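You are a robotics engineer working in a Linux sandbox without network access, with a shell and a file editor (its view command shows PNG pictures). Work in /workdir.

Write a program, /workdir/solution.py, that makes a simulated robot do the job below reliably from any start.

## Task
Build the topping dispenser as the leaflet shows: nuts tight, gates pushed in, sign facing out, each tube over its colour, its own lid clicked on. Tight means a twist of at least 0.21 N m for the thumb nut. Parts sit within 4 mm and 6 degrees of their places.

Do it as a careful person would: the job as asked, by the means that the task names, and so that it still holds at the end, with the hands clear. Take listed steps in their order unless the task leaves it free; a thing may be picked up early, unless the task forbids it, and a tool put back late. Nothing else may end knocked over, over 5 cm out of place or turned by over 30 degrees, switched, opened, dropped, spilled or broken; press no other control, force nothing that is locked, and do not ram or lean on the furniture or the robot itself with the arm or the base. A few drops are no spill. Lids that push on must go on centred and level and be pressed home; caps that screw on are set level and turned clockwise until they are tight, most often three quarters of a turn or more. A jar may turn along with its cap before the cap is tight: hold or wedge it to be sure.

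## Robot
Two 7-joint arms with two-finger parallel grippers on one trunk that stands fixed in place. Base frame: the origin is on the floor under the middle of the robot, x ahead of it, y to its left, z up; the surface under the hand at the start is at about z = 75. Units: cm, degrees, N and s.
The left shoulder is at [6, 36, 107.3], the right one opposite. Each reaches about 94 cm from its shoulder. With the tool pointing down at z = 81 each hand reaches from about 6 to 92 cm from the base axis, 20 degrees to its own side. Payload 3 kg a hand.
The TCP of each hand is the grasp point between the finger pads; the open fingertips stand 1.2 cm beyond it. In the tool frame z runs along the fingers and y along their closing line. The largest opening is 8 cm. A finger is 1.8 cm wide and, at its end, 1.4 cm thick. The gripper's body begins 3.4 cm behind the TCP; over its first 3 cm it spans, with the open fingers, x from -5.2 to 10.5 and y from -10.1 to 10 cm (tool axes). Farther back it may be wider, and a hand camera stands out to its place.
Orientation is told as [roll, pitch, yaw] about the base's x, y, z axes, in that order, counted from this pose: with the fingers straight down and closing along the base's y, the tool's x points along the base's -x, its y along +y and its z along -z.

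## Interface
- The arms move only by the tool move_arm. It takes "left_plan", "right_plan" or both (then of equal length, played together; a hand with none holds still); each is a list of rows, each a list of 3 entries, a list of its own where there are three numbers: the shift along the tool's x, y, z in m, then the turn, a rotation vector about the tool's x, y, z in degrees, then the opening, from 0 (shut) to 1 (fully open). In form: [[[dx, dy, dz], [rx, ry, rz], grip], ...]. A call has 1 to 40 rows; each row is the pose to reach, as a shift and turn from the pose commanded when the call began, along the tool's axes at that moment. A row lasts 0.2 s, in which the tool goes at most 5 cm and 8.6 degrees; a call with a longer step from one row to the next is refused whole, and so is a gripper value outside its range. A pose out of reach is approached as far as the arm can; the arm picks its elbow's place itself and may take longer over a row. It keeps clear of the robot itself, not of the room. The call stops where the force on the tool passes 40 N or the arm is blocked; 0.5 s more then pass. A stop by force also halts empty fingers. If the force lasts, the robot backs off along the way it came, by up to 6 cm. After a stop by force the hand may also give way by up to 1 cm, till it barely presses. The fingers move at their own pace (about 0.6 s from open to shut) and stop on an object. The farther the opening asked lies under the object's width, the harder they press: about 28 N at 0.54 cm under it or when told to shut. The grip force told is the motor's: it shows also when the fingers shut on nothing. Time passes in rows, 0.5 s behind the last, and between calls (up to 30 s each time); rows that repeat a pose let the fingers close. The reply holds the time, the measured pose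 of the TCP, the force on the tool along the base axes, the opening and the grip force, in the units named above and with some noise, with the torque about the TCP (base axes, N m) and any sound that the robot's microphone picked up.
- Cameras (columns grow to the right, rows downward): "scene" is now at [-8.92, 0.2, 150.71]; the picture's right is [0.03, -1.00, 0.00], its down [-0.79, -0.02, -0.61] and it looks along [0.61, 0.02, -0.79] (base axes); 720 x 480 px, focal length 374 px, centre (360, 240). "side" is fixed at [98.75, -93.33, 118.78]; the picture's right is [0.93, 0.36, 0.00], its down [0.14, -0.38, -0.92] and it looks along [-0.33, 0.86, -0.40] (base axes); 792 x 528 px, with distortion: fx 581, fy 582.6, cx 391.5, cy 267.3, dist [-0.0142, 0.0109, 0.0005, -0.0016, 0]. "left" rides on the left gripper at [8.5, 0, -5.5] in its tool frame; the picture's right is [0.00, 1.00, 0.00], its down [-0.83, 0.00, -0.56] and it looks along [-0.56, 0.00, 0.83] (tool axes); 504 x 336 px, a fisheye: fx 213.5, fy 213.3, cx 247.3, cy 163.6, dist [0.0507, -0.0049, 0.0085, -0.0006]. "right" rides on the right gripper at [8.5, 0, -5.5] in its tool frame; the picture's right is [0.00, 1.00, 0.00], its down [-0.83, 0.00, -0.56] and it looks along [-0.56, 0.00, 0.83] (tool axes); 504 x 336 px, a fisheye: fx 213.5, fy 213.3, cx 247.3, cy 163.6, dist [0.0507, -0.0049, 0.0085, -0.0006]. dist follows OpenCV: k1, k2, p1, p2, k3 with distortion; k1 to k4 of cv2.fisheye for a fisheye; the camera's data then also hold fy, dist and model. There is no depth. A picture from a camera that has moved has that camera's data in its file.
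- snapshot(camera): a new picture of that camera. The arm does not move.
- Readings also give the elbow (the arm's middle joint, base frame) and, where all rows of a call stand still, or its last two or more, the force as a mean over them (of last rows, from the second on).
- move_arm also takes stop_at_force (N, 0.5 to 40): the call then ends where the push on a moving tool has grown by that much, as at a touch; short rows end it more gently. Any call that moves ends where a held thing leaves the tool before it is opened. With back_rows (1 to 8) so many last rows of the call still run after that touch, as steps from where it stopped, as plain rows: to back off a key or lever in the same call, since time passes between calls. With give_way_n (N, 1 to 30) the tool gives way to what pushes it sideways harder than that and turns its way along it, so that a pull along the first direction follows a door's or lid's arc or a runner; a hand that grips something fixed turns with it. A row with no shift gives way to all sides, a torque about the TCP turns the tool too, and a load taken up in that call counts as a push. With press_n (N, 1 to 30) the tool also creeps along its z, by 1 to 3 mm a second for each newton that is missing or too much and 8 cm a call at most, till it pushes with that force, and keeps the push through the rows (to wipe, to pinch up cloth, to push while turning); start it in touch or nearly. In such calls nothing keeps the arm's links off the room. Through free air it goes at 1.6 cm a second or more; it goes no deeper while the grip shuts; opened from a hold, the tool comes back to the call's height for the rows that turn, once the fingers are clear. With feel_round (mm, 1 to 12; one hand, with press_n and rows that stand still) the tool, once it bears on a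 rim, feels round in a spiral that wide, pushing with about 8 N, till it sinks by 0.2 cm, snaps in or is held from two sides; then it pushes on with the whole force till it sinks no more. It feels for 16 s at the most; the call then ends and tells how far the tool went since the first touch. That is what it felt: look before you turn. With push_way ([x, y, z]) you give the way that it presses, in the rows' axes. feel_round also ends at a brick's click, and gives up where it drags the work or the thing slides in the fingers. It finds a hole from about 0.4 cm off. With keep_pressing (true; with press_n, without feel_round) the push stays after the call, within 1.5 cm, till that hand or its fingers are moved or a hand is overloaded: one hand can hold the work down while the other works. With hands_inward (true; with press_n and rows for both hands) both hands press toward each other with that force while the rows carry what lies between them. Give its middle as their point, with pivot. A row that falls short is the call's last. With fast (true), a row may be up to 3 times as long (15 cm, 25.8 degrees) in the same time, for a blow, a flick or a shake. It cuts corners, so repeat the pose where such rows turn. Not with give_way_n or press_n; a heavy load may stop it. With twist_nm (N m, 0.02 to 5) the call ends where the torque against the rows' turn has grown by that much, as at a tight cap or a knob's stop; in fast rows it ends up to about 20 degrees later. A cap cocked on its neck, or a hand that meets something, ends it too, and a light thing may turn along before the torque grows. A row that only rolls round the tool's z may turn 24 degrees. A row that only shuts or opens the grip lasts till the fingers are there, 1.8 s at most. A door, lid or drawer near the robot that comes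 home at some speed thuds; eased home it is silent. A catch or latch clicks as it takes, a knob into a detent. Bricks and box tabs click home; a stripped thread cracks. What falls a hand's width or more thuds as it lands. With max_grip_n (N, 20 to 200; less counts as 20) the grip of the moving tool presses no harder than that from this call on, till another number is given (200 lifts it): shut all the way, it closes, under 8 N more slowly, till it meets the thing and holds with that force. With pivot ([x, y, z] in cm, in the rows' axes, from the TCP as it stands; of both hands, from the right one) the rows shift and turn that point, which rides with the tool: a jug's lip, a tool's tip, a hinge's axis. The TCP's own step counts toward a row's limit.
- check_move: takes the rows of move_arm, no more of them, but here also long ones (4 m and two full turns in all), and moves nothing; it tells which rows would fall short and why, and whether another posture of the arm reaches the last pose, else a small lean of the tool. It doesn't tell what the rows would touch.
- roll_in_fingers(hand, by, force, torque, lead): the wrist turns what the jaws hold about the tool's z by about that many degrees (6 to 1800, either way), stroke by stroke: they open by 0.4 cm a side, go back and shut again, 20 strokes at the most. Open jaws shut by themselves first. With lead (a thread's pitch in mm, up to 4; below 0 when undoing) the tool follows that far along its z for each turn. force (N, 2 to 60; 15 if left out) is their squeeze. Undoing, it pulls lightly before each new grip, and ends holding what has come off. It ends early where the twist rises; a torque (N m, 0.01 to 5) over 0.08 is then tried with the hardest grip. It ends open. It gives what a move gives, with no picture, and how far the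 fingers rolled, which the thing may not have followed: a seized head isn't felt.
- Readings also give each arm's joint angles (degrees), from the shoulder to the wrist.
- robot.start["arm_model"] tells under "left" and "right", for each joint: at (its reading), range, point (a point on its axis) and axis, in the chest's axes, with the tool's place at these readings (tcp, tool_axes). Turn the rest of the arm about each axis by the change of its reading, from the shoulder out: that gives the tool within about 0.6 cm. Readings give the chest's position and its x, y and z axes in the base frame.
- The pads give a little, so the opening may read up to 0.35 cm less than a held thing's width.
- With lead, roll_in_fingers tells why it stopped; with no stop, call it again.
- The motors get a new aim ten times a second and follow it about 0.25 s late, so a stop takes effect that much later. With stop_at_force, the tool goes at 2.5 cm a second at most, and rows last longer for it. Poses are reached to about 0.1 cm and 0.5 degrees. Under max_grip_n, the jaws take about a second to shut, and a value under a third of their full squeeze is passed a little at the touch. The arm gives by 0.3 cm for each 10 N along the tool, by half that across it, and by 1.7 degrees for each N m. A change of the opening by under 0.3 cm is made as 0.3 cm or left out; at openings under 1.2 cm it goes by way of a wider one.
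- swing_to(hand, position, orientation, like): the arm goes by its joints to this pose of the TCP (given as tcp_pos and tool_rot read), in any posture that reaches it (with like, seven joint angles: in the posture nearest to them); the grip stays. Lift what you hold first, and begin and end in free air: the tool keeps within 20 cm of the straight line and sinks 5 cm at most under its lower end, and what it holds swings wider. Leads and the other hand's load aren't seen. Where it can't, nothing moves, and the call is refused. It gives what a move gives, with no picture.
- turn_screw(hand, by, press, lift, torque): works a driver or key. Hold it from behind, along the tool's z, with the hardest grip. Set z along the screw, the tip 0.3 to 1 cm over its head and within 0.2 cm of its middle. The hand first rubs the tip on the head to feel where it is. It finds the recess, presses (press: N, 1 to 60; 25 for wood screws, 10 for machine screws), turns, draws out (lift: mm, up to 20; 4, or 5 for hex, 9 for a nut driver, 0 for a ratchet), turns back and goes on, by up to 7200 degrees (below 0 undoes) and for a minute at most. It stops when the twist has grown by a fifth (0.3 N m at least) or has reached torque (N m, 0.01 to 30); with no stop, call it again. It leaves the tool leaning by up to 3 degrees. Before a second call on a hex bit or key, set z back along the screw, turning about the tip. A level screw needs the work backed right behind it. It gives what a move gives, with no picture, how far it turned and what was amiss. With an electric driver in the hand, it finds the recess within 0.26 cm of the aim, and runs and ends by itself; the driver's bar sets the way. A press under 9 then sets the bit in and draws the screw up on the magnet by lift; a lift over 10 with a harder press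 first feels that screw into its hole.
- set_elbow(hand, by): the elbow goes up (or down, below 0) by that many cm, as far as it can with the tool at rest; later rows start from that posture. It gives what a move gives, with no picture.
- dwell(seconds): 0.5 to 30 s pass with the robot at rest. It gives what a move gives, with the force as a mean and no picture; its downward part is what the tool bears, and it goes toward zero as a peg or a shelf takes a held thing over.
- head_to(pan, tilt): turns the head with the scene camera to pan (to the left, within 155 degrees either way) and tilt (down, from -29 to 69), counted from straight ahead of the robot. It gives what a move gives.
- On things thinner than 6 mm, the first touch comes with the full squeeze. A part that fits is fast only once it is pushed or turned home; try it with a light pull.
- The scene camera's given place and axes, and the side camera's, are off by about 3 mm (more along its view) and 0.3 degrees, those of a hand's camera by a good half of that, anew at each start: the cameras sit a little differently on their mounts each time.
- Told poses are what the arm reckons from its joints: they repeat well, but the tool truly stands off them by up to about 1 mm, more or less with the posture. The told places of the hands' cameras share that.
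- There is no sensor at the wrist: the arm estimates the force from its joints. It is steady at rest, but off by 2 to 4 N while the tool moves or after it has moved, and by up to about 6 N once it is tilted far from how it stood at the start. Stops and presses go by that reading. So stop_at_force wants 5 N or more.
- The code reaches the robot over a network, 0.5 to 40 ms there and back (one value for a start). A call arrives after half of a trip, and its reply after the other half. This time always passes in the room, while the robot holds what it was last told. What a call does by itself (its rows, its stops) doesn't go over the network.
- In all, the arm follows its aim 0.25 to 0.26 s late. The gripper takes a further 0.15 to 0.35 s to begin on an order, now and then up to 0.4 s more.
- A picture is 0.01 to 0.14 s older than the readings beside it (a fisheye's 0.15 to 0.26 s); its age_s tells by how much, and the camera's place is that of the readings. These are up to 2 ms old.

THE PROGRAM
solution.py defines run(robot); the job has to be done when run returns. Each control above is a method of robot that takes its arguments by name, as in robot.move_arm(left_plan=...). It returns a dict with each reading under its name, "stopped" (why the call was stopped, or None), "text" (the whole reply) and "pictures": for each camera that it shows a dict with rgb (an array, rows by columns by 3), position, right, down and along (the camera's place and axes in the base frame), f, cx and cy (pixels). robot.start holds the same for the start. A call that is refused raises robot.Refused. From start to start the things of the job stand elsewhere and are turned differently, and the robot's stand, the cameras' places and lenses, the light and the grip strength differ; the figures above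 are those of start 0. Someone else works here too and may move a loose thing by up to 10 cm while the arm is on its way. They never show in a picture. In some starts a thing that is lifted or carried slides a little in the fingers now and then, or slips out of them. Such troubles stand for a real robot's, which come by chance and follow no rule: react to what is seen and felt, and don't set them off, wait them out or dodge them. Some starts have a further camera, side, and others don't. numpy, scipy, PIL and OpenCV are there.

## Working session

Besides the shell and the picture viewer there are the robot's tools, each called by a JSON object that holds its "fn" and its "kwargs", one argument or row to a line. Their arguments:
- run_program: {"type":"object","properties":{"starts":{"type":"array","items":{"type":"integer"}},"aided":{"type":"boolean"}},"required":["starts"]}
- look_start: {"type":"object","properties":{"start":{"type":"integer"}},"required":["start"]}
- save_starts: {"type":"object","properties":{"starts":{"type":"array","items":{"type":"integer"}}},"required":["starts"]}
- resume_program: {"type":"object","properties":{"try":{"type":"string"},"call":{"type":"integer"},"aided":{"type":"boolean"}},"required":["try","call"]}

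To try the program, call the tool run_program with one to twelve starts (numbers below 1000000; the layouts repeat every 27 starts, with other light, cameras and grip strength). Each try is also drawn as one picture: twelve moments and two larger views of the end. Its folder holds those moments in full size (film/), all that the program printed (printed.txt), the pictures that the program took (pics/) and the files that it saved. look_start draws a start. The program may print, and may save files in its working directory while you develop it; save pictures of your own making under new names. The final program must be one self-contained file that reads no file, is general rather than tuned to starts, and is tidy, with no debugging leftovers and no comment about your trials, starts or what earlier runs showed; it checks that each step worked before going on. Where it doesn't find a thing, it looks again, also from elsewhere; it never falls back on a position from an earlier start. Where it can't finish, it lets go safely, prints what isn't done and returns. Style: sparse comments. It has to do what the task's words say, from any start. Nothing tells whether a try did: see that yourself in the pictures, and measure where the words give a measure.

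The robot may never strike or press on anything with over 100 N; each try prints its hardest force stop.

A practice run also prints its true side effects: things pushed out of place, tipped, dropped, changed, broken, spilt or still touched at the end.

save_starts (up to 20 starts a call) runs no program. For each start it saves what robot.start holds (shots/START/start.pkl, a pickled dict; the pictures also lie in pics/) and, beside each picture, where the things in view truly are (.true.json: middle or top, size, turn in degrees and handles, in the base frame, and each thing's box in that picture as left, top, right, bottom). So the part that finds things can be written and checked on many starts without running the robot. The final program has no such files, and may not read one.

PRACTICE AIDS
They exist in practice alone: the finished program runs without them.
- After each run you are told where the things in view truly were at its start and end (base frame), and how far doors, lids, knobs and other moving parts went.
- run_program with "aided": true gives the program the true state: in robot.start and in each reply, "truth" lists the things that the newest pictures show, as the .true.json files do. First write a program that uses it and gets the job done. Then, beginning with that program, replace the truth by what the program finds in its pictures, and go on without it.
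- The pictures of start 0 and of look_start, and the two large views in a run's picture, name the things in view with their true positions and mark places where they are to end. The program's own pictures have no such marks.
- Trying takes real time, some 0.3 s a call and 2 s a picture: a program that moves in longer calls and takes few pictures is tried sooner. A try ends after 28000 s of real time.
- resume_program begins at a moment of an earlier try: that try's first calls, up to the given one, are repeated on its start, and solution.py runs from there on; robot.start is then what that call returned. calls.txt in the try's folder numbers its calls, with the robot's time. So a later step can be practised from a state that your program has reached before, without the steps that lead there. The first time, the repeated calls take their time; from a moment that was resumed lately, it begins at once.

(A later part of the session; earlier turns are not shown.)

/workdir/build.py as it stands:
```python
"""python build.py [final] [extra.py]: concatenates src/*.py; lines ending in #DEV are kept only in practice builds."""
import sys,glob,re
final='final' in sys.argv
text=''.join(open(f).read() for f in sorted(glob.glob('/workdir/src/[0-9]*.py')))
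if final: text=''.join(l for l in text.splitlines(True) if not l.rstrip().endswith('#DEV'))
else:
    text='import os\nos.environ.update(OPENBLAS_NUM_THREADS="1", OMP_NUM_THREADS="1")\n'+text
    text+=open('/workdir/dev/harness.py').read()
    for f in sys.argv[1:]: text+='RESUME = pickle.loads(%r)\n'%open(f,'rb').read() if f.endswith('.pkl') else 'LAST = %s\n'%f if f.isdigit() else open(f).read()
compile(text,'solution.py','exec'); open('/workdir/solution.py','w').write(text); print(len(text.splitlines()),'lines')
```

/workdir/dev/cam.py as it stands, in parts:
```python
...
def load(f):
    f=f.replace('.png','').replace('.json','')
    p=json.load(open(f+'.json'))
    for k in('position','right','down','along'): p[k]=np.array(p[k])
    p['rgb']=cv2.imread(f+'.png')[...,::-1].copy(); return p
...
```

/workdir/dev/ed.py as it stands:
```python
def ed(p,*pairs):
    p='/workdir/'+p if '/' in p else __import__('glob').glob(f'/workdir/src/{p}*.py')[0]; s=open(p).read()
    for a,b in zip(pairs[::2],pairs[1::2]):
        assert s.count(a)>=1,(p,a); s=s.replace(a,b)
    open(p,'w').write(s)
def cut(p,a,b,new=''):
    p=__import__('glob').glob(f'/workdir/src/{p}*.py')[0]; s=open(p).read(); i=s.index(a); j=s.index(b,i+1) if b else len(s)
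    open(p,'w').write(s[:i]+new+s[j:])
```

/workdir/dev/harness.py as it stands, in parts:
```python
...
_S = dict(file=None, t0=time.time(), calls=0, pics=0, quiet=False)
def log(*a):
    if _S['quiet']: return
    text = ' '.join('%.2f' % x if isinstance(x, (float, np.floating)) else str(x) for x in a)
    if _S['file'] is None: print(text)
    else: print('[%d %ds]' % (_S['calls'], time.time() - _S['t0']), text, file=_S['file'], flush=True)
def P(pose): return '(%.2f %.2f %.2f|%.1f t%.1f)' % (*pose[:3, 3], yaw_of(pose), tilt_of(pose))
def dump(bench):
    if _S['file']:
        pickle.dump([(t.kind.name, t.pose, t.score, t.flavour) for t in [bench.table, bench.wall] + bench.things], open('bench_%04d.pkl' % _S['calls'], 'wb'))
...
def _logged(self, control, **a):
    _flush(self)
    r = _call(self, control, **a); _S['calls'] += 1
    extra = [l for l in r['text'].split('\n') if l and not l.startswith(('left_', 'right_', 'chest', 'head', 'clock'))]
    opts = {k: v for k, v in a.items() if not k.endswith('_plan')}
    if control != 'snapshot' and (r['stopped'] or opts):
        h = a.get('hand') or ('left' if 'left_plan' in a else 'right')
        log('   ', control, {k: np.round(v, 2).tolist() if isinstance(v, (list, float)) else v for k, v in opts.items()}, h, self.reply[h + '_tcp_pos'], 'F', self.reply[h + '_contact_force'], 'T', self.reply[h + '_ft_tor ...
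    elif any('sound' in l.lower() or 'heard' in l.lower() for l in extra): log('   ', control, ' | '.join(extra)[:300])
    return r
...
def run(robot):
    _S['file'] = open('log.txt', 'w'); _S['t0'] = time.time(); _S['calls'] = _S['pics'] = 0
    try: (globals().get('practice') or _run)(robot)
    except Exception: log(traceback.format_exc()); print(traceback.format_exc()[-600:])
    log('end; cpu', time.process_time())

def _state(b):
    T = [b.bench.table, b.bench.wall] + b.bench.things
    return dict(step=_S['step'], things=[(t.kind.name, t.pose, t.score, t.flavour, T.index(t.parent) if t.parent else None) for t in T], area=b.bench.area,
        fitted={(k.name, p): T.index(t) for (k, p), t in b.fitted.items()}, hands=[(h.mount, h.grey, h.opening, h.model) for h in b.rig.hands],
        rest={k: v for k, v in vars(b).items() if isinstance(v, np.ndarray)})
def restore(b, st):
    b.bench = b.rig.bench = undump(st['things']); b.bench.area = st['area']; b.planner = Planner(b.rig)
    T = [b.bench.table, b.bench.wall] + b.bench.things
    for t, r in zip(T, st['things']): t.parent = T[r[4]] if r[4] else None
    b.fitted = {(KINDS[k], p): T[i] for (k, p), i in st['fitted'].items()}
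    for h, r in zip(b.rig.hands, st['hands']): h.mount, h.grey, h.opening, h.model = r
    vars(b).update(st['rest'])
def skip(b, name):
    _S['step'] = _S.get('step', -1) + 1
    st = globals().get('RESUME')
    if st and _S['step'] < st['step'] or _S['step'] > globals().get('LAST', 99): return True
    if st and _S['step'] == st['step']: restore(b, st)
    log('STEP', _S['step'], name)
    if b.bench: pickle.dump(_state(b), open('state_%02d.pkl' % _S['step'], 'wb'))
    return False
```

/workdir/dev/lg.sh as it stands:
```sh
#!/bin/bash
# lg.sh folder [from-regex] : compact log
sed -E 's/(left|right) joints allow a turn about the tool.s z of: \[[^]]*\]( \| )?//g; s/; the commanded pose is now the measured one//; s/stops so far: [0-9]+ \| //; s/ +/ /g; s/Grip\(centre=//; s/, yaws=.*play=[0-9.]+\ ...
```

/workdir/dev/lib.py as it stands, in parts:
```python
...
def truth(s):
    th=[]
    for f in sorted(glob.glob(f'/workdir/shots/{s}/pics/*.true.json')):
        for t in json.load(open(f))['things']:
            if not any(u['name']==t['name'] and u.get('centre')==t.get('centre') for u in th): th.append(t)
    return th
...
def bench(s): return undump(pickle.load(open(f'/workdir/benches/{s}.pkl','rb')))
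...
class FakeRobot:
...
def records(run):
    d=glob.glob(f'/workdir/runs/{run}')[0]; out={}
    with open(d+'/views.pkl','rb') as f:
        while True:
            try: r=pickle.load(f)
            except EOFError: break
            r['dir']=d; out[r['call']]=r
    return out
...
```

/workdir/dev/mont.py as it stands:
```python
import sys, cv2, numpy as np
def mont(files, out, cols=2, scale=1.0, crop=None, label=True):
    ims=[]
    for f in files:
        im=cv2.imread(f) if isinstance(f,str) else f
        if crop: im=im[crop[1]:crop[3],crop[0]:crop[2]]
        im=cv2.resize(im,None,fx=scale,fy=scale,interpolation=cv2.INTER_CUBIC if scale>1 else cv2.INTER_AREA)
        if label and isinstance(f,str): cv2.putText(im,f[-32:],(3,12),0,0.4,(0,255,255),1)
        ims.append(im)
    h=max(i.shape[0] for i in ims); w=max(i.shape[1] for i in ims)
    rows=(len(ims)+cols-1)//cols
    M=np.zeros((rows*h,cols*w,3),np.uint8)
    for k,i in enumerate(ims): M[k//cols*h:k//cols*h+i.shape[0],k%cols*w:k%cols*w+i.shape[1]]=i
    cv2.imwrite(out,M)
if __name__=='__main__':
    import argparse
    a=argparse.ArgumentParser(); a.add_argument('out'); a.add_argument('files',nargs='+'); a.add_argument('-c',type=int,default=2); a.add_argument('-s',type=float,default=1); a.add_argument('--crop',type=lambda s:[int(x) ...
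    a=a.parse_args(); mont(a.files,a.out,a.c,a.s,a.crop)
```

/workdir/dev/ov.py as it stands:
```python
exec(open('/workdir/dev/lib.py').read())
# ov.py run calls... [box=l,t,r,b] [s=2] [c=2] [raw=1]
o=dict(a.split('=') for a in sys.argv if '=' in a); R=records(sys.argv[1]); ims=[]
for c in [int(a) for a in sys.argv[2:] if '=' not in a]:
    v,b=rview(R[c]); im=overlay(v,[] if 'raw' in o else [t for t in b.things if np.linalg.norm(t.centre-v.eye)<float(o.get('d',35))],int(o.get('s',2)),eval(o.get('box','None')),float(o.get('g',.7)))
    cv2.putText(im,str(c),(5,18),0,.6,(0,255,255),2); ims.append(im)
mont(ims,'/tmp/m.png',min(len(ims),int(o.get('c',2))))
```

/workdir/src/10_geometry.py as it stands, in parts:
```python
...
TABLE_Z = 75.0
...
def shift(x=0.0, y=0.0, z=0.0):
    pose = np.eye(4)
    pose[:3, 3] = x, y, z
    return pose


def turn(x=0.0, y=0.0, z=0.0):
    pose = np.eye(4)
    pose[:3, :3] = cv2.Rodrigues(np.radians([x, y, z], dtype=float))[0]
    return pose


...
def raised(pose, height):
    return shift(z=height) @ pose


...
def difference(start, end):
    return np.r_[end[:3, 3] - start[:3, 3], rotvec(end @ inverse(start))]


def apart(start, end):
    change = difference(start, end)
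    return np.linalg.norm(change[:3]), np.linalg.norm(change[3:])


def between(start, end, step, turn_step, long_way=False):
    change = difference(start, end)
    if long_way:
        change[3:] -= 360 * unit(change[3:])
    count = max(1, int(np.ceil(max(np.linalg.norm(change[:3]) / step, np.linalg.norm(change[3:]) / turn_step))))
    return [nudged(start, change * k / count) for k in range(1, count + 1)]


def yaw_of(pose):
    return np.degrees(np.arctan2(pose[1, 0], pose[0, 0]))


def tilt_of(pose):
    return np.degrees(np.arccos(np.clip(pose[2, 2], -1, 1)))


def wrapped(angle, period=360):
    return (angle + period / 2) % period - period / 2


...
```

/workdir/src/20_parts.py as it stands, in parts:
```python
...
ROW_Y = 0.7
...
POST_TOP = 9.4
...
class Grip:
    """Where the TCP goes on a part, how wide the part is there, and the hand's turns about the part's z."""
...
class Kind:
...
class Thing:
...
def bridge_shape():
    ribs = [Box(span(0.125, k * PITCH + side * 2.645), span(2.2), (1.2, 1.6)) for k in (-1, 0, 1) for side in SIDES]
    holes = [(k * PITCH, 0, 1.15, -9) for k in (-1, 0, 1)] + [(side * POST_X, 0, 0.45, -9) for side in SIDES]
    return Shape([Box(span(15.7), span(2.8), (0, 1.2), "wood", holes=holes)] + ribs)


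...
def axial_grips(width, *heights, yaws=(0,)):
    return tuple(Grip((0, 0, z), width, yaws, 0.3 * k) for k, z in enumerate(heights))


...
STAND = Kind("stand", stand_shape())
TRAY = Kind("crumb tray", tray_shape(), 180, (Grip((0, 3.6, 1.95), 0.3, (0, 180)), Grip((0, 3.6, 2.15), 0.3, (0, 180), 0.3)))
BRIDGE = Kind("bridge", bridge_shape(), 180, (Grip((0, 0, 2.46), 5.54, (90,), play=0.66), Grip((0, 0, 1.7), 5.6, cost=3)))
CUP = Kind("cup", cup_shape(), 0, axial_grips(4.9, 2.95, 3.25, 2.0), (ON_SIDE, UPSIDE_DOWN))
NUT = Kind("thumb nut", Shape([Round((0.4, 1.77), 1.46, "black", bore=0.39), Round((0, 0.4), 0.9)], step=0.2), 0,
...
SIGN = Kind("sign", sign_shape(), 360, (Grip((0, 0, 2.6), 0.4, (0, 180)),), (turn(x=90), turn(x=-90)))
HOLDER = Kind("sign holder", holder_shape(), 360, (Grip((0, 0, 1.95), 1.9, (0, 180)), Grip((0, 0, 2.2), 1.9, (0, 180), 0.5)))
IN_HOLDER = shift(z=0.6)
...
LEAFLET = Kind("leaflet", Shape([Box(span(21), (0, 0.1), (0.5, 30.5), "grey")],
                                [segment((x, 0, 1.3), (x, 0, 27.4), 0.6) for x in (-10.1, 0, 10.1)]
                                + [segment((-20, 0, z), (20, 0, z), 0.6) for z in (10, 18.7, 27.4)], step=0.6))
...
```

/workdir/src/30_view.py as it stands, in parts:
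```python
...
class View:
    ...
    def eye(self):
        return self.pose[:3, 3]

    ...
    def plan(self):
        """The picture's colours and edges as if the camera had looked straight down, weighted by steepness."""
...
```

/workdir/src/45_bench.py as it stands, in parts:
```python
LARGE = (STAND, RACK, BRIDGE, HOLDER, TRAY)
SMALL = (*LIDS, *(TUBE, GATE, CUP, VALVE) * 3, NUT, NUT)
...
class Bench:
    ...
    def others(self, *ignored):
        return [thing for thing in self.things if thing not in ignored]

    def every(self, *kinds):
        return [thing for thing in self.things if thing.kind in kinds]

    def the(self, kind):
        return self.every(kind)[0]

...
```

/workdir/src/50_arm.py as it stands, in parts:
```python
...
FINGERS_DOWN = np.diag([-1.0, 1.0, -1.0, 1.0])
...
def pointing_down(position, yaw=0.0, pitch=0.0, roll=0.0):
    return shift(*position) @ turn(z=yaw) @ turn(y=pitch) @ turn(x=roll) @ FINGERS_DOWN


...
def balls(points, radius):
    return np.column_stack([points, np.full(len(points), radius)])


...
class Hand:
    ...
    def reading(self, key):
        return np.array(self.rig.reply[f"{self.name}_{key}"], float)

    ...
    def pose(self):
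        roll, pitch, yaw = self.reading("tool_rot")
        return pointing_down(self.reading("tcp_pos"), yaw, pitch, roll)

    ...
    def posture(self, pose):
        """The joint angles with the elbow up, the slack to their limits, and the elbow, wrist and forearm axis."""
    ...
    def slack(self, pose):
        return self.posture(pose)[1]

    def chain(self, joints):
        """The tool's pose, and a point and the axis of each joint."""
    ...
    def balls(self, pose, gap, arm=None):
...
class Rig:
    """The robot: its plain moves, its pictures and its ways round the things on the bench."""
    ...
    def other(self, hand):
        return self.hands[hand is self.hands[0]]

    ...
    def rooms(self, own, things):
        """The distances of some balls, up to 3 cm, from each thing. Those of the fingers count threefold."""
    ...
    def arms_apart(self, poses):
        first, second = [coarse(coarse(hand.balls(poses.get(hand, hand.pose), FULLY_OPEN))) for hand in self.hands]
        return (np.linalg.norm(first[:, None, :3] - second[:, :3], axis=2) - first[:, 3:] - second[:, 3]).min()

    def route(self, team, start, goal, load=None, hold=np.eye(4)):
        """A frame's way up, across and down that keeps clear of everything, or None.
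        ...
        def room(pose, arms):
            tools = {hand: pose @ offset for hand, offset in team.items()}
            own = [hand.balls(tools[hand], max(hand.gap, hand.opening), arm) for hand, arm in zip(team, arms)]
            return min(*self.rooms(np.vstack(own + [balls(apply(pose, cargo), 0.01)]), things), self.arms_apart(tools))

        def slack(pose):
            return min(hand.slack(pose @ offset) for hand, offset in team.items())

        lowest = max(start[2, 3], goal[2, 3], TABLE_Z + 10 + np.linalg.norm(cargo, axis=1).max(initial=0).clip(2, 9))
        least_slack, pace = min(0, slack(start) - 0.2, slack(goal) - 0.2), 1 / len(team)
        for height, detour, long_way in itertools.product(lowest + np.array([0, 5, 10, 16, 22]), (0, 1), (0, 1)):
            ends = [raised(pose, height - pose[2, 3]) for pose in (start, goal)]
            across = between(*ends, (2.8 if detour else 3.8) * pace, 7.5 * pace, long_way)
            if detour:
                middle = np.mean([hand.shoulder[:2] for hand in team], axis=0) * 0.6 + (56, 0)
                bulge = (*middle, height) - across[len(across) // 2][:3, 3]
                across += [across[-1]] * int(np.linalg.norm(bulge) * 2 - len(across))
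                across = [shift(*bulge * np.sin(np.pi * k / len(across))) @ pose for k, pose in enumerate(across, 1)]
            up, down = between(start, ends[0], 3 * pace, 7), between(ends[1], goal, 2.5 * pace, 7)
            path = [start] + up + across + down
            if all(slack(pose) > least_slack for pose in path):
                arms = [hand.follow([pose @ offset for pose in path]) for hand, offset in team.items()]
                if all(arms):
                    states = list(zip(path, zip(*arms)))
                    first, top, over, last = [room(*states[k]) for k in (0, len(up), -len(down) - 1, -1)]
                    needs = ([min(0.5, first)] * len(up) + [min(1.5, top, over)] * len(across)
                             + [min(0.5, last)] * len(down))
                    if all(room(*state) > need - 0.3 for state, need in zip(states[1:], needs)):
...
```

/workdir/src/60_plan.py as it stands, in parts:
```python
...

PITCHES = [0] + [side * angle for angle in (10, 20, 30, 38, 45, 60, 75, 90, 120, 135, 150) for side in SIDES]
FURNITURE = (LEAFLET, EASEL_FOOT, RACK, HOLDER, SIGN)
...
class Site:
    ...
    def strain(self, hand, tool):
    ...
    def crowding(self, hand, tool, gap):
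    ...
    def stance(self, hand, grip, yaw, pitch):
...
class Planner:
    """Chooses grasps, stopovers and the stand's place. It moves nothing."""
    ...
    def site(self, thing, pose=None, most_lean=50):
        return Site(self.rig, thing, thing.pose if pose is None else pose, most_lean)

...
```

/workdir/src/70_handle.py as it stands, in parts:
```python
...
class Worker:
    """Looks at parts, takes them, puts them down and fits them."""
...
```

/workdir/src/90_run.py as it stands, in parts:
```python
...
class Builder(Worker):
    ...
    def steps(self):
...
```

{"fn": "resume_program", "kwargs": {
  "try": "016_start10",
  "call": 84
}}

```text
start 10: the program ran to its end; ended at 154 s after 0 calls; force stops 0; side effects: none; picture: runs/018_start10/film.png
truly, at the start (base frame, cm): dispenser stand middle [63.2, 7.4, 80.9], turned 80.0 degrees; crumb tray middle [82.8, -14.1, 75.8], turned -119.0 degrees; dispenser bridge middle [50.0, 8.4, 75.8], turned 90.0 degrees; topping sign middle [65.3, -22.8, 76.9], turned 98.0 degrees; topping cup middle [59.7, -37.4, 76.6], turned -138.0 degrees; valve body middle [72.6, 47.6, 77.7], turned -49.0 degrees; slide gate middle [80.0, 28.8, 76.3], turned -125.0 degrees; chocolate chip tube middle [49.7, 60.7, 79.6], turned 16.0 degrees; topping cup middle [55.2, -18.7, 76.6], turned 55.0 degrees; valve body middle [57.8, 57.2, 77.7], turned 177.0 degrees; slide gate middle [37.8, 46.6, 76.3], turned -149.0 degrees; sprinkle tube middle [50.0, 31.2, 80.3], turned 90.0 degrees; topping cup middle [52.5, -27.6, 76.6], turned 173.0 degrees; valve body middle [65.1, 48.1, 77.7], turned -3.0 degrees; slide gate middle [82.9, 15.4, 76.3], turned 87.0 degrees; pistachio tube middle [69.7,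 33.9, 79.6], turned -69.0 degrees
truly, at the end (base frame, cm): dispenser stand middle [63.2, 7.4, 80.9], turned 80.0 degrees; crumb tray middle [62.6, 7.5, 77.4], turned -100.0 degrees; dispenser bridge middle [50.0, 8.4, 75.8], turned 90.0 degrees; topping sign middle [65.3, -22.8, 76.9], turned 98.0 degrees; topping cup middle [61.3, 0.1, 78.6], turned -91.0 degrees; valve body middle [72.6, 47.6, 77.7], turned -49.0 degrees; slide gate middle [80.0, 28.8, 76.3], turned -125.0 degrees; chocolate chip tube middle [49.7, 60.7, 79.6], turned 16.0 degrees; topping cup middle [55.2, -18.7, 76.6], turned 55.0 degrees; valve body middle [57.8, 57.2, 77.7], turned 177.0 degrees; slide gate middle [37.8, 46.6, 76.3], turned -149.0 degrees; sprinkle tube middle [50.0, 31.2, 80.3], turned 90.0 degrees; topping cup middle [52.5, -27.6, 76.6], turned 173.0 degrees; valve body middle [65.1, 48.1, 77.7], turned -3.0 degrees; slide gate middle [82.9, 15.4, 76.3], turned 87.0 degrees; pistachio tube middle [69.7, 33.9, 79.6], turned -69.0 degrees
^^^^^
  File "solution.py", line 1770, in run
    Builder(robot).build()
    ~~~~~~~^^^^^^^
  File "solution.py", line 1711, in __init__
    super().__init__(robot)
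    ~~~~~~~~~~~~~~~~^^^^^^^
  File "solution.py", line 1494, in __init__
    self.rig = Rig(robot)
               ~~~^^^^^^^
  File "solution.py", line 1094, in __init__
    self.hands = [Hand(self, "left"), Hand(self, "right")]
                  ~~~~^^^^^^^^^^^^^^
  File "solution.py", line 1001, in __init__
    picture, told = rig.reply["pictures"][name], np.eye(4)
                    ~~~~~~~~~~~~~~~~~~~~~^^^^^^
KeyError: 'left'
```

```bash
cd /workdir && cat > /tmp/e.py <<'EOF'
exec(open('/workdir/dev/ed.py').read())
ed('dev/harness.py',"    try: (globals().get('practice')","""    st = globals().get('RESUME')
    if st:
        _S['calls'] = st['calls']; fake = dict(right=[1, 0, 0], down=[0, 1, 0], along=[0, 0, 1], position=[0, 0, 0])
        robot.start.update(pictures=dict(left=fake, right=fake), arm_model=dict(left=st['hands'][0][3], right=st['hands'][1][3]))
    try: (globals().get('practice')""","return dict(step=_S['step'],","return dict(step=_S['step'], calls=_S['calls'],","print(traceback.format_exc()[-600:])","print(traceback.format_exc()[-250:])")
import pickle
for f,c in(('runs/016_start10/state_03.pkl',84),('runs/016_start16/state_04.pkl',111)):
    s=pickle.load(open(f,'rb')); s['calls']=c; pickle.dump(s,open(f,'wb'))
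EOF
python /tmp/e.py && python build.py runs/016_start10/state_03.pkl 7
```

```text
1851 lines
```

{"fn": "resume_program", "kwargs": {
  "try": "016_start10",
  "call": 84
}}

```text
start 10: the program ran to its end; ended at 227 s after 52 calls; force stops 0; side effects: none; picture: runs/019_start10/film.png
truly, at the start (base frame, cm): dispenser stand middle [63.2, 7.4, 80.9], turned 80.0 degrees; crumb tray middle [82.8, -14.1, 75.8], turned -119.0 degrees; dispenser bridge middle [50.0, 8.4, 75.8], turned 90.0 degrees; topping sign middle [65.3, -22.8, 76.9], turned 98.0 degrees; topping cup middle [59.7, -37.4, 76.6], turned -138.0 degrees; valve body middle [72.6, 47.6, 77.7], turned -49.0 degrees; slide gate middle [80.0, 28.8, 76.3], turned -125.0 degrees; chocolate chip tube middle [49.7, 60.7, 79.6], turned 16.0 degrees; topping cup middle [55.2, -18.7, 76.6], turned 55.0 degrees; valve body middle [57.8, 57.2, 77.7], turned 177.0 degrees; slide gate middle [37.8, 46.6, 76.3], turned -149.0 degrees; sprinkle tube middle [50.0, 31.2, 80.3], turned 90.0 degrees; topping cup middle [52.5, -27.6, 76.6], turned 173.0 degrees; valve body middle [65.1, 48.1, 77.7], turned -3.0 degrees; slide gate middle [82.9, 15.4, 76.3], turned 87.0 degrees; pistachio tube middle [69.7, 33.9, 79.6], turned -69.0 degrees
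truly, at the end (base frame, cm): dispenser stand middle [63.2, 7.4, 80.9], turned 80.0 degrees; crumb tray middle [62.6, 7.5, 77.4], turned -100.0 degrees; dispenser bridge middle [50.0, 8.4, 75.8], turned 90.0 degrees; topping sign middle [65.3, -22.8, 76.9], turned 98.0 degrees; topping cup middle [61.3, 0.1, 78.6], turned -91.0 degrees; valve body middle [72.6, 47.6, 77.7], turned -49.0 degrees; slide gate middle [80.0, 28.8, 76.3], turned -125.0 degrees; chocolate chip tube middle [49.7, 60.7, 79.6], turned 16.0 degrees; topping cup middle [62.7, 7.6, 78.6], turned 60.0 degrees; valve body middle [57.8, 57.2, 77.7], turned 177.0 degrees; slide gate middle [37.8, 46.6, 76.3], turned -149.0 degrees; sprinkle tube middle [50.0, 31.2, 80.3], turned 90.0 degrees; topping cup middle [64.0, 15.1, 78.6], turned 103.0 degrees; valve body middle [65.1, 48.1, 77.7], turned -3.0 degrees; slide gate middle [82.9, 15.4, 76.3], turned 87.0 degrees; pistachio tube middle [69.7, 33.9, 79.6], turned -69.0 degrees
^^^^^^^^
  File "solution.py", line 1625, in relay
    grasp = self.take(thing, plan)
  File "solution.py", line 1570, in take
    raise Trouble(f"there is no way to take the {thing.kind.name}")
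<run_path>.Trouble: there is no way to take the bridge
```

```bash
cd /workdir && dev/lg.sh runs/019_start10 | grep '^\[' | grep -v 'refit \(cup\|.* lid\|thumb\)' ; tail -3 runs/019_start10/calls.txt
```

```text
[84] STEP 3 cup
[84] take cup (55.21 -18.68 75.00|0.0) right (0, 0, 2.95), width=4.9 lean 0 .94
[93] {'saf': 6} right [55.28, -18.67, 77.99] F [.8, -1.7, .6] gap 6.50 
[97] gripped 4.82 37.6 [ 1.4 -1.2 4.6] [ .01 .02 .06 .37 -.21 -.02]
[100] hold [.02 0 ] .55 [-.04 0 .07 .07 -1.38 0 ] .62 gap 4.82
[100] refit stand (63.20 7.39 75.00|80.0) [-.16 .05 0 0 0 .74] .60
[100] refit crumb tray (62.62 7.55 76.60|79.8) [ .2 -.03 0 0 0 -1.05] .62
[102] hold [0 -.] .54 [-.06 -.02 .09 .39 -1.25 0 ] .59 gap 4.82
[102] refit crumb tray (62.63 7.57 76.60|79.8) [.02 .02 0 0 0 0 ] .61
[107] {'saf': 7} right [62.73, 7.6, 80.01] F [.3, -.2, 1.3] gap 4.82 TOUCH
[107] short .06
[110] seated [-.12 -.13 .07 -1.43 .56 0 ] .70
[110] STEP 4 cup
[110] take cup (52.45 -27.61 75.00|0.0) right (0, 0, 3.25), width=4.9 lean 10 2.40
[119] {'saf': 6} right [52.44, -27.57, 78.21] F [-1.3, -.8, .2] gap 6.50 
[123] gripped 4.82 36.8 [-.1 1.2 1.5] [-.04 -.01 -.02 -.12 .07 .01]
[126] hold [ .01 -.01] .54 [-.06 -.01 -.04 -.1 -1.34 0 ] .62 gap 4.82
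[126] refit stand (63.33 7.32 75.00|80.4) [ .13 -.06 0 0 0 .38] .48
[126] refit crumb tray (62.52 7.50 76.60|79.4) [-.24 0 0 0 0 -.82] .57
[128] hold [-.02 0 ] .55 [-.07 .01 -.05 -.26 -1.4 -.01] .65 gap 4.82
[128] refit crumb tray (62.52 7.51 76.60|79.3) [0 .01 0 0 0 -.05] .56
[133] {'saf': 7} right [63.99, 15.02, 80.28] F [-2.2, -.6, 5.8] gap 4.82 
[133] short .07
[136] seated [0 .2 .12 1.71 -.33 0 ] .67
[136] STEP 5 bridge
[136] Traceback (most recent call last):
[136] end; cpu 9.79
134 224.9 s move_arm
135 226.4 s move_arm
136 226.8 s snapshot
```

```bash
cd /workdir && cat >> dev/lib.py <<'EOF'
def builder(f):
    b=Builder(FakeRobot()); restore(b,pickle.load(open('/workdir/runs/'+f+'.pkl','rb')))
    for h in b.rig.hands: b.rig.reply.update({h.name+'_tcp_pos':h.rest[:3,3].tolist(),h.name+'_tool_rot':[0,0,0],h.name+'_joint angles':h.posture(h.rest)[0]})
    return b
EOF
cat > /tmp/t5.py <<'EOF'
exec(open('/workdir/dev/lib.py').read())
B=builder('019_start10/state_05'); b=B.bench; br=b.the(BRIDGE); S=B.planner.site(br); T=B.planner.site(br,b.the(STAND).pose@shift(0,ROW_Y,POST_TOP),20)
print(P(br.pose),P(b.the(LEAFLET).pose))
g=BRIDGE.grips[0]
for h in B.rig.hands:
  for p in (0,10,-10,20,-20):
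    for sy in BRIDGE.symmetries:
        t=br.pose@sy@pointing_down(g.centre,90,p); own=h.balls(t,g.width+g.play); r=B.rig.rooms(own,S.things)
        print(h.name,p,'%.0f'%yaw_of(t),'%.2f %.2f'%(S.strain(h,t),S.crowding(h,t,g.width+g.play)),B.rig.rooms(own,[S.part]),S.things[r.argmin()].kind.name,'%.2f'%r.min(),T.stance(h,g,90,p)[0])
EOF
python /tmp/t5.py
```

```text
(49.99 8.39 75.00|90.0 t0.0) (44.74 14.77 75.00|90.0 t30.0)
left 0 -0 0.74 inf [0.18] leaflet 0.15 0.17619033363967093
left 0 180 0.45 inf [0.18] leaflet -0.34 0.17619033363967093
left 10 -0 inf inf [-0.23] leaflet -4.28 inf
left 10 180 0.49 inf [-0.23] leaflet 0.54 inf
left -10 -0 0.82 inf [-0.23] cup -0.08 inf
left -10 180 inf inf [-0.23] leaflet -4.28 inf
left 20 -0 inf inf [-0.53] leaflet -4.50 inf
left 20 180 1.17 inf [-0.53] leaflet 2.40 inf
left -20 -0 1.55 inf [-0.53] cup -0.41 inf
left -20 180 inf inf [-0.53] leaflet -4.50 inf
right 0 -0 0.95 inf [0.18] leaflet 0.00 0.6691305716784091
right 0 180 0.72 inf [0.18] leaflet -0.34 0.6691305716784091
right 10 -0 1.31 inf [-0.23] leaflet -3.64 inf
right 10 180 0.89 inf [-0.23] leaflet 0.54 inf
right -10 -0 1.16 inf [-0.23] cup -0.08 inf
right -10 180 1.17 inf [-0.23] leaflet -3.64 inf
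right 20 -0 2.77 inf [-0.53] leaflet -5.50 inf
right 20 180 1.62 inf [-0.53] leaflet 2.40 inf
right -20 -0 1.91 inf [-0.53] cup -0.41 inf
right -20 180 2.77 inf [-0.53] leaflet -5.50 inf
```

```bash
cd /workdir && cat > /tmp/e.py <<'EOF'
exec(open('/workdir/dev/ed.py').read())
ed('20','''BRIDGE = Kind("bridge", bridge_shape(), 180, (Grip((0, 0, 2.46), 5.54, (90,), play=0.66), Grip((0, 0, 1.7), 5.6, cost=3)))''',
'''BRIDGE = Kind("bridge", bridge_shape(), 180,
              axial_grips(5.6, 1.4, 1.7) + tuple(Grip((0, 0, z), 5.54, (90,), z, 0.66) for z in (2.46, 2.6, 2.66, 2.7)))''')
ed('60','(10, 20, 30,','(10, 15, 20, 30,')
EOF
python /tmp/e.py && python build.py runs/019_start10/state_05.pkl 7
```

```text
1852 lines
```

{"fn": "resume_program", "kwargs": {
  "try": "019_start10",
  "call": 136
}}

```text
start 10: the program ran to its end; ended at 227 s after 0 calls; force stops 0; side effects: none; picture: runs/020_start10/film.png
truly, at the start (base frame, cm): dispenser stand middle [63.2, 7.4, 80.9], turned 80.0 degrees; crumb tray middle [82.8, -14.1, 75.8], turned -119.0 degrees; dispenser bridge middle [50.0, 8.4, 75.8], turned 90.0 degrees; topping sign middle [65.3, -22.8, 76.9], turned 98.0 degrees; topping cup middle [59.7, -37.4, 76.6], turned -138.0 degrees; valve body middle [72.6, 47.6, 77.7], turned -49.0 degrees; slide gate middle [80.0, 28.8, 76.3], turned -125.0 degrees; chocolate chip tube middle [49.7, 60.7, 79.6], turned 16.0 degrees; topping cup middle [55.2, -18.7, 76.6], turned 55.0 degrees; valve body middle [57.8, 57.2, 77.7], turned 177.0 degrees; slide gate middle [37.8, 46.6, 76.3], turned -149.0 degrees; sprinkle tube middle [50.0, 31.2, 80.3], turned 90.0 degrees; topping cup middle [52.5, -27.6, 76.6], turned 173.0 degrees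; valve body middle [65.1, 48.1, 77.7], turned -3.0 degrees; slide gate middle [82.9, 15.4, 76.3], turned 87.0 degrees; pistachio tube middle [69.7, 33.9, 79.6], turned -69.0 degrees
truly, at the end (base frame, cm): dispenser stand middle [63.2, 7.4, 80.9], turned 80.0 degrees; crumb tray middle [62.6, 7.5, 77.4], turned -100.0 degrees; dispenser bridge middle [50.0, 8.4, 75.8], turned 90.0 degrees; topping sign middle [65.3, -22.8, 76.9], turned 98.0 degrees; topping cup middle [61.3, 0.1, 78.6], turned -91.0 degrees; valve body middle [72.6, 47.6, 77.7], turned -49.0 degrees; slide gate middle [80.0, 28.8, 76.3], turned -125.0 degrees; chocolate chip tube middle [49.7, 60.7, 79.6], turned 16.0 degrees; topping cup middle [62.7, 7.6, 78.6], turned 60.0 degrees; valve body middle [57.8, 57.2, 77.7], turned 177.0 degrees; slide gate middle [37.8, 46.6, 76.3], turned -149.0 degrees; sprinkle tube middle [50.0, 31.2, 80.3], turned 90.0 degrees; topping cup middle [64.0, 15.1, 78.6], turned 103.0 degrees; valve body middle [65.1, 48.1, 77.7], turned -3.0 degrees; slide gate middle [82.9, 15.4, 76.3], turned 87.0 degrees; pistachio tube middle [69.7, 33.9, 79.6], turned -69.0 degrees
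lution.py", line 1224, in park
    self.travel(hand, hand.rest)
    ~~~~~~~~~~~^^^^^^^^^^^^^^^^^
  File "solution.py", line 1219, in travel
    raise Trouble(f"the {hand.name} hand has no free way")
<run_path>.Trouble: the right hand has no free way
```

```bash
cd /workdir && dev/lg.sh runs/020_start10 | grep '^\[' | grep -v 'refit \(cup\|.* lid\)'
```

```text
[136] STEP 5 bridge
[136] take bridge (49.99 8.39 75.00|90.0) left (0, 0, 2.7), width=5.54 lean 20 5.13
[136] Traceback (most recent call last):
[136] end; cpu 1.87
```

```bash
cd /workdir && cat > /tmp/e.py <<'EOF'
exec(open('/workdir/dev/ed.py').read())
ed('dev/harness.py',"calls=_S['calls'],","calls=_S['calls'], reply={k: v for k, v in b.rig.reply.items() if k.startswith(('left_', 'right_', 'chest'))},")
ed('dev/lib.py',"    b=Builder(FakeRobot()); restore(b,pickle.load(open('/workdir/runs/'+f+'.pkl','rb')))\n","    b=Builder(FakeRobot()); st=pickle.load(open('/workdir/runs/'+f+'.pkl','rb')); restore(b,st)\n","h.posture(h.rest)[0]})\n    return b","h.posture(h.rest)[0]})\n    b.rig.reply.update(st.get('reply',{})); return b")
EOF
python /tmp/e.py; cat > /tmp/t5.py <<'EOF'
exec(open('/workdir/dev/lib.py').read())
B=builder('019_start10/state_05'); rig=B.rig; h=rig.hands[1]; r=records('019_start10'); t=r[max(r)]['tool']; print(max(r)); t[2,3]=84.28
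e=Rotation.from_matrix((t@FINGERS_DOWN)[:3,:3]).as_euler('xyz',True)
rig.reply.update({'right_tcp_pos':t[:3,3],'right_tool_rot':e,'right_joint angles':h.posture(t)[0]}); print(e,np.array(h.posture(t)[0]),h.slack(t))
for z in range(0,40,4): print(z,h.slack(raised(t,z)),rig.arms_apart({h:raised(t,z)}))
print(rig.route({h:np.eye(4)},h.pose,h.rest) is not None)
EOF
python /tmp/t5.py
```

```text
128
[  0.2   9.9 -55.7] [39.34 56.63  0.   64.55 11.6  58.27 88.99] 3.6157509034955524
0 3.6157509034955524 10.796733515099579
4 3.6451446687648428 8.877655739555252
8 3.441240856756579 7.800244306906295
12 3.0059532131950704 7.744729264857325
16 2.343642934060938 8.722594455975631
20 1.4609684632297615 9.766382137885568
24 0.36703553341266115 9.364548587839641
28 -0.9295312843385517 10.200754066572703
32 -2.4257991237141994 10.04746019456299
36 -4.103195975855087 10.932894158774996
False
```

```bash
cd /workdir && cat > /tmp/e.py <<'EOF'
exec(open('/workdir/dev/ed.py').read())
cut('50','        lowest = max(start[2, 3]','            path = [start] + up','''        def over(pose, height):
            way = between(pose, raised(pose, max(height - pose[2, 3], 0)), 2.6 * pace, 7)
            return list(itertools.takewhile(lambda each: slack(each) > least_slack + 0.1, [pose] + way))

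        lowest = TABLE_Z + 10 + np.linalg.norm(cargo, axis=1).max(initial=0).clip(2, 9)
        least_slack, pace = min(0, slack(start) - 0.2, slack(goal) - 0.2), 1 / len(team)
        home = np.mean([hand.shoulder[:2] for hand in team], axis=0) * 0.6 + (56, 0)
        for detour, height, long_way in itertools.product((0, 0.4, 1), lowest + np.arange(0, 29, 5.5), (0, 1)):
            up, down = over(start, height), over(goal, height)[::-1]
            across = between(up[-1], down[0], (2.8 if detour else 3.8) * pace, 7.5 * pace, long_way)
            if detour:
                bulge = ((*home, height) - across[len(across) // 2][:3, 3]) * (detour, detour, 1)
                across += [across[-1]] * int(np.linalg.norm(bulge) * 2 - len(across))
                across = [shift(*bulge * np.sin(np.pi * k / len(across))) @ pose for k, pose in enumerate(across, 1)]
            up, down = up[1:], down[1:]
''')
EOF
python /tmp/e.py; python /tmp/t5.py | tail -1
cat > dev/dry.py <<'EOF'
"""dry.py STATE|layout...: runs the planning and motion logic on a kinematic stand-in, with perfect sight."""
exec(open('/workdir/dev/lib.py').read())
VERB='-v' in sys.argv; _S['quiet']=not VERB
class Dry(FakeRobot):
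    def answer(s,**k): return dict(stopped=None,text='',**k)
    def put(s,h,pose,q):
        s.rig.reply.update({h.name+'_tcp_pos':pose[:3,3].copy(),h.name+'_tool_rot':Rotation.from_matrix((pose@FINGERS_DOWN)[:3,:3]).as_euler('xyz',True),h.name+'_joint angles':q})
    def move_arm(s,**a):
        s.calls+=1
        for h in s.rig.hands:
            rows=a.get(h.name+'_plan')
            if not rows: continue
            p0=last=h.pose; q=h.reading('joint angles')
            for d,r,g in rows:
                pose=p0@shift(*np.array(d)*100)@turn(*r); dd,da=apart(last,pose); last=pose; s.rows+=1
                assert dd<5 and da<8.6,('long row',dd,da)
                for _ in range(2):
                    tool,pts,ax=h.chain(q); J=np.vstack([np.radians(np.cross(ax,tool[:3,3]-pts)).T,ax.T]); q=q+J.T@np.linalg.solve(J@J.T+1e-4*np.eye(6),difference(tool,pose))
                s.put(h,pose,q); T=[s.rig.bench.wall]+s.rig.bench.others(h.load,*[t for t in s.rig.bench.every(SIGN) if s.rig.other(h).load is t])
                if dd>.01 or da>.1:
                    own=h.balls(pose,h.gap,(pts[3],pts[4],ax[4]*np.sign(ax[4]@(pts[4]-pts[3])))); rm=s.rig.rooms(own,T)
                    if rm.min()<-.05 and not (g==0 and T[rm.argmin()].kind is STAND and not h.load): s.hits[(_S['step'],T[rm.argmin()].kind.name)]=round(min(rm.min(),s.hits.get((_S['step'],T[rm.argmin()].kind.name),0)),1)
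            s.rig.reply[h.name+'_finger_gap']=g*8 if g else s.width
        return s.answer()
    def set_elbow(s,hand,by):
        h=s.rig.hands[hand=='right']; s.put(h,h.pose,np.array(h.posture(h.pose)[0])); return s.answer()
    def swing_to(s,hand,**a): return s.set_elbow(hand,0)
    def roll_in_fingers(s,hand,**a): s.rig.reply[hand+'_finger_gap']=3.75; return s.answer()
    def dwell(s,**a): return s.answer()
Rig.call=_call; Rig.look=lambda s,h:None
Worker.refit=lambda *a,**k:True; Worker.check_hold=lambda *a,**k:None; examine=lambda kind,pose,*a,**k:Thing(kind,pose)
exec(open('/workdir/dev/dry_stubs.py').read())
def dry(name):
    R=Dry(); R.calls=R.rows=0; R.hits={}; t0=time.time(); _S['step']=-1
    if '/' in name: B=builder(name); first=int(name[-2:])
    else:
        B=Builder(FakeRobot()); b=B.bench=B.rig.bench=bench(name); B.planner=Planner(B.rig); first=1
        if not b.every(SIGN): b.things.append(Thing(SIGN,b.the(HOLDER).pose@IN_HOLDER))
        sg=[t for t in truth(name) if 'sign' in t['name']][0]
        if abs(wrapped(yaw_of(b.the(HOLDER).pose)-sg['turn']))>90: b.the(HOLDER).pose=b.the(HOLDER).pose@turn(z=180)
        b.the(SIGN).pose=b.the(HOLDER).pose@IN_HOLDER; b.the(SIGN).parent=b.the(HOLDER)
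        for t in b.things:
            if t.kind in SMALL+LARGE and tilt_of(t.pose)<5: t.pose[2,3]=75+(.65 if t.pose[2,3]>75.35 else 0)
    R.rig=B.rig; B.rig.robot=R
    if '/' not in name:
        for h in B.rig.hands: R.put(h,h.rest,np.array(h.posture(h.rest)[0]))
    out='ok'; notes=R.notes=[]
    for k,(nm,step) in enumerate(B.steps()):
        if k<first or k>LAST: continue
        _S['step']=k; log('STEP',k,nm)
        try: step()
        except Trouble as e:
            out='FAIL %d %s: %s [%s]'%(k,nm,e,' '.join(f.name for f in traceback.extract_tb(e.__traceback__)[2:]))
            if VERB: traceback.print_exc()
            break
    print(name,out,'calls',R.calls,'rows',R.rows,'%.0fs'%(time.time()-t0),' '.join(notes),R.hits or '',flush=True); return B
LAST=int(os.environ.get('LAST',99))
if __name__=='__main__':
    for n in sys.argv[1:]:
        if n[0]!='-': B=dry(n)
EOF
cat > dev/dry_stubs.py <<'EOF'
_take=Worker.take
def _t(s,thing,plan):
    def p():
        g=plan()
        if g: s.rig.robot.width=g.grip.width
        return g
    return _take(s,thing,p)
Worker.take=_t
_relay=Worker.relay
def _r(s,thing,plan): s.rig.robot.notes.append('relay:%d:%s'%(_S['step'],thing.kind.name.split()[-1])); return _relay(s,thing,plan)
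Worker.relay=_r
EOF
python dev/dry.py 019_start10/state_05 -v | grep -v 'short\|gripped\|seated\|STEP\|elbow' | sed -E 's/yaws=.*play=[0-9.]+\)//'
```

```text
True
 take bridge (49.99 8.39 75.00|90.0 t0.0) left Grip(centre=(0, 0, 2.7), width=5.54,  lean 20 5.13
 take thumb nut (85.87 35.41 75.00|0.0 t0.0) left Grip(centre=(0, 0, 1.6), width=2.95,  lean 10 1.40
 take thumb nut (81.08 37.88 75.00|0.0 t0.0) left Grip(centre=(0, 0, 1.95), width=2.95,  lean 0 1.16
 take thumb nut (77.29 2.32 75.00|0.0 t0.0) left Grip(centre=(0, 0, 1.6), width=2.95,  lean 10 1.55
 take thumb nut (78.05 7.88 75.00|0.0 t0.0) left Grip(centre=(0, 0, 1.95), width=2.95,  lean 0 1.13
 take valve body (72.52 47.60 75.00|131.0 t0.0) left Grip(centre=(0, 0, 5.45), width=4.1,  lean 0 0.32
 take valve body (65.04 48.11 75.00|177.6 t0.0) left Grip(centre=(0, 0, 5.45), width=4.1,  lean 0 0.46
 take valve body (57.79 57.15 75.00|176.0 t0.0) left Grip(centre=(0, 0, 5.45), width=4.1,  lean 10 1.50
 take slide gate (82.81 15.40 75.00|86.8 t0.0) left Grip(centre=(0, -2.9, 2.0), width=2.7,  lean 15 3.88
 take slide gate (37.80 46.46 75.00|-148.7 t0.0) left Grip(centre=(0, -2.52, 2.4), width=1.35,  lean 20 2.95Traceback (most recent call last):
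  File "/workdir/dev/dry.py", line 60, in <module>
    if n[0]!='-': B=dry(n)
                    ~~~^^^
  File "/workdir/dev/dry.py", line 51, in dry
    try: step()
         ~~~~^^
  File "/workdir/src/90_run.py", line 46, in fit
    self.fitted[kind, place] = self.install(loose, seat, finish or self.slide_in, most_lean)
                               ~~~~~~~~~~~~^^^^^^^^^^^^^^^^^^^^^^^^^^^^^^^^^^^^^^^^^^^^^^^^^
  File "/workdir/src/70_handle.py", line 216, in install
    self.relay(thing, lambda: planner.stopover(thing, target(thing)))
    ~~~~~~~~~~^^^^^^^^^^^^^^^^^^^^^^^^^^^^^^^^^^^^^^^^^^^^^^^^^^^^^^^
  File "<string>", line 10, in _r
  File "/workdir/src/70_handle.py", line 147, in relay
    grasp = self.take(thing, plan)
  File "<string>", line 7, in _t
  File "/workdir/src/70_handle.py", line 99, in take
    rig.travel(hand, raised(tool, max(hover + 5, TABLE_Z + 12 - tips)))
    ~~~~~~~~~~^^^^^^^^^^^^^^^^^^^^^^^^^^^^^^^^^^^^^^^^^^^^^^^^^^^^^^^^^
  File "/workdir/src/50_arm.py", line 278, in travel
    path = self.route({hand: np.eye(4)}, hand.pose, goal, hand.load, hand.hold)
  File "/workdir/src/50_arm.py", line 254, in route
    up, down = over(start, height), over(goal, height)[::-1]
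               ~~~~^^^^^^^^^^^^^^^
TypeError: 'numpy.float64' object is not callable
```

```bash
cd /workdir && cat > /tmp/e.py <<'EOF'
exec(open('/workdir/dev/ed.py').read())
ed('50','def over(pose, height):','def rise(pose, height):','over(start, height), over(goal, height)','rise(start, height), rise(goal, height)')
EOF
python /tmp/e.py; python dev/dry.py 019_start10/state_05; python build.py runs/019_start10/state_05.pkl 7
```

```text
019_start10/state_05 FAIL 13 slide gate: there is no way to take the slide gate [install _r relay _t take] calls 159 rows 988 26s relay:6:nut relay:7:nut relay:12:gate relay:13:gate 
1856 lines
```

{"fn": "resume_program", "kwargs": {
  "try": "019_start10",
  "call": 136
}}

```text
start 10: the program ran to its end; ended at 264 s after 24 calls; force stops 0; side effects: td bridge is still touched; picture: runs/021_start10/film.png
truly, at the start (base frame, cm): dispenser stand middle [63.2, 7.4, 80.9], turned 80.0 degrees; crumb tray middle [82.8, -14.1, 75.8], turned -119.0 degrees; dispenser bridge middle [50.0, 8.4, 75.8], turned 90.0 degrees; topping sign middle [65.3, -22.8, 76.9], turned 98.0 degrees; topping cup middle [59.7, -37.4, 76.6], turned -138.0 degrees; valve body middle [72.6, 47.6, 77.7], turned -49.0 degrees; slide gate middle [80.0, 28.8, 76.3], turned -125.0 degrees; chocolate chip tube middle [49.7, 60.7, 79.6], turned 16.0 degrees; topping cup middle [55.2, -18.7, 76.6], turned 55.0 degrees; valve body middle [57.8, 57.2, 77.7], turned 177.0 degrees; slide gate middle [37.8, 46.6, 76.3], turned -149.0 degrees; sprinkle tube middle [50.0, 31.2, 80.3], turned 90.0 degrees; topping cup middle [52.5, -27.6, 76.6], turned 173.0 degrees; valve body middle [65.1, 48.1, 77.7], turned -3.0 degrees; slide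 gate middle [82.9, 15.4, 76.3], turned 87.0 degrees; pistachio tube middle [69.7, 33.9, 79.6], turned -69.0 degrees
truly, at the end (base frame, cm): dispenser stand middle [63.2, 7.4, 80.9], turned 80.0 degrees; crumb tray middle [62.6, 7.5, 77.4], turned -100.0 degrees; dispenser bridge middle [63.1, 7.4, 86.4], turned 82.0 degrees; topping sign middle [65.3, -22.8, 76.9], turned 98.0 degrees; topping cup middle [61.3, 0.1, 78.6], turned -91.0 degrees; valve body middle [72.6, 47.6, 77.7], turned -49.0 degrees; slide gate middle [80.0, 28.8, 76.3], turned -125.0 degrees; chocolate chip tube middle [49.7, 60.7, 79.6], turned 16.0 degrees; topping cup middle [62.7, 7.6, 78.6], turned 60.0 degrees; valve body middle [57.8, 57.2, 77.7], turned 177.0 degrees; slide gate middle [37.8, 46.6, 76.3], turned -149.0 degrees; sprinkle tube middle [50.0, 31.2, 80.3], turned 90.0 degrees; topping cup middle [64.0, 15.1, 78.6], turned 103.0 degrees; valve body middle [65.1, 48.1, 77.7], turned -3.0 degrees; slide gate middle [82.9, 15.4, 76.3], turned 87.0 degrees; pistachio tube middle [69.7, 33.9, 79.6], turned -69.0 degrees
^^^
  File "solution.py", line 1702, in install
    finish(hand, seat)
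    ~~~~~~^^^^^^^^^^^^
  File "solution.py", line 1664, in slide_in
    raise Trouble(f"the {hand.load.kind.name} doesn't go home")
<run_path>.Trouble: the bridge doesn't go home
```

```bash
cd /workdir && W=420 dev/lg.sh runs/021_start10 | grep '^\[' | grep -v 'refit \(cup\|.* lid\)'
```

```text
[136] STEP 5 bridge
[136] take bridge (49.99 8.39 75.00|90.0) left (0, 0, 2.7), width=5.54 lean 20 5.13
[137] elbow [ 18.7 -29.2 -17.8 139.1 -8.7 69.3 5.8]
[138] set_elbow {'hand': 'left', 'by': 15} left [46.07, 37.13, 111.96] F [-.6, .7, -2.6] gap 8.01 left hand out of reach, approached as far as the arm can: row 1
[138] elbow [ 18.6 -29.2 -17.8 139.1 -8.7 69.3 5.8]
[140] refit bridge (49.99 8.40 75.00|90.1) [-.01 .01 0 0 0 .1 ] .53
[142] refit bridge (49.99 8.54 75.00|90.1) [ .01 .14 0 0 0 -.02] .54
[145] {'saf': 6} left [50.04, 8.45, 77.69] F [-2.0, 3.1, -.4] gap 6.19 
[149] gripped 5.63 36.7 [-2.1 2.9 1.2] [-.06 -.07 -.03 0 0 .05]
[152] hold [-.07 .02] .63 [-.11 .02 .06 -.08 .17 .02] .65 gap 5.63
[152] refit stand (63.89 7.38 75.00|82.5) [.56 .06 0 0 0 2.07] .39
[152] refit stand (63.75 7.35 75.00|82.0) [-.14 -.03 0 0 0 -.48] .36
[154] hold [0 -.01] .63 [-.05 -.03 .07 -.11 .06 0 ] .65 gap 5.63
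[154] refit stand (63.75 7.36 75.00|82.0) [0 .01 0 0 0 .04] .39
[159] {'saf': 7} left [62.99, 7.48, 89.4] F [.3, .6, -2.3] gap 5.63 TOUCH
[159] short 2.28
[160] {'press_n': 10, 'feel_round': 4, 'push_way': [-.34, .0, .94]} left [63.1, 7.61, 88.25] F [.2, 1.8, -1.0] gap 5.63 the left tool went since the first touch: [.06, .15, -.72] | stopped in row 3 (left hand): it sank and bears again, or is held from two sides
[160] felt 1.13 [-.47 .15 1.05 3.56 .06 1.5 ]
[160] Traceback (most recent call last):
[160] end; cpu 2.93
```

```bash
cd /workdir && python dev/ov.py 021_start10 142 152 154 box=30,60,470,300 s=2 c=2
```

```text
(no output)
```

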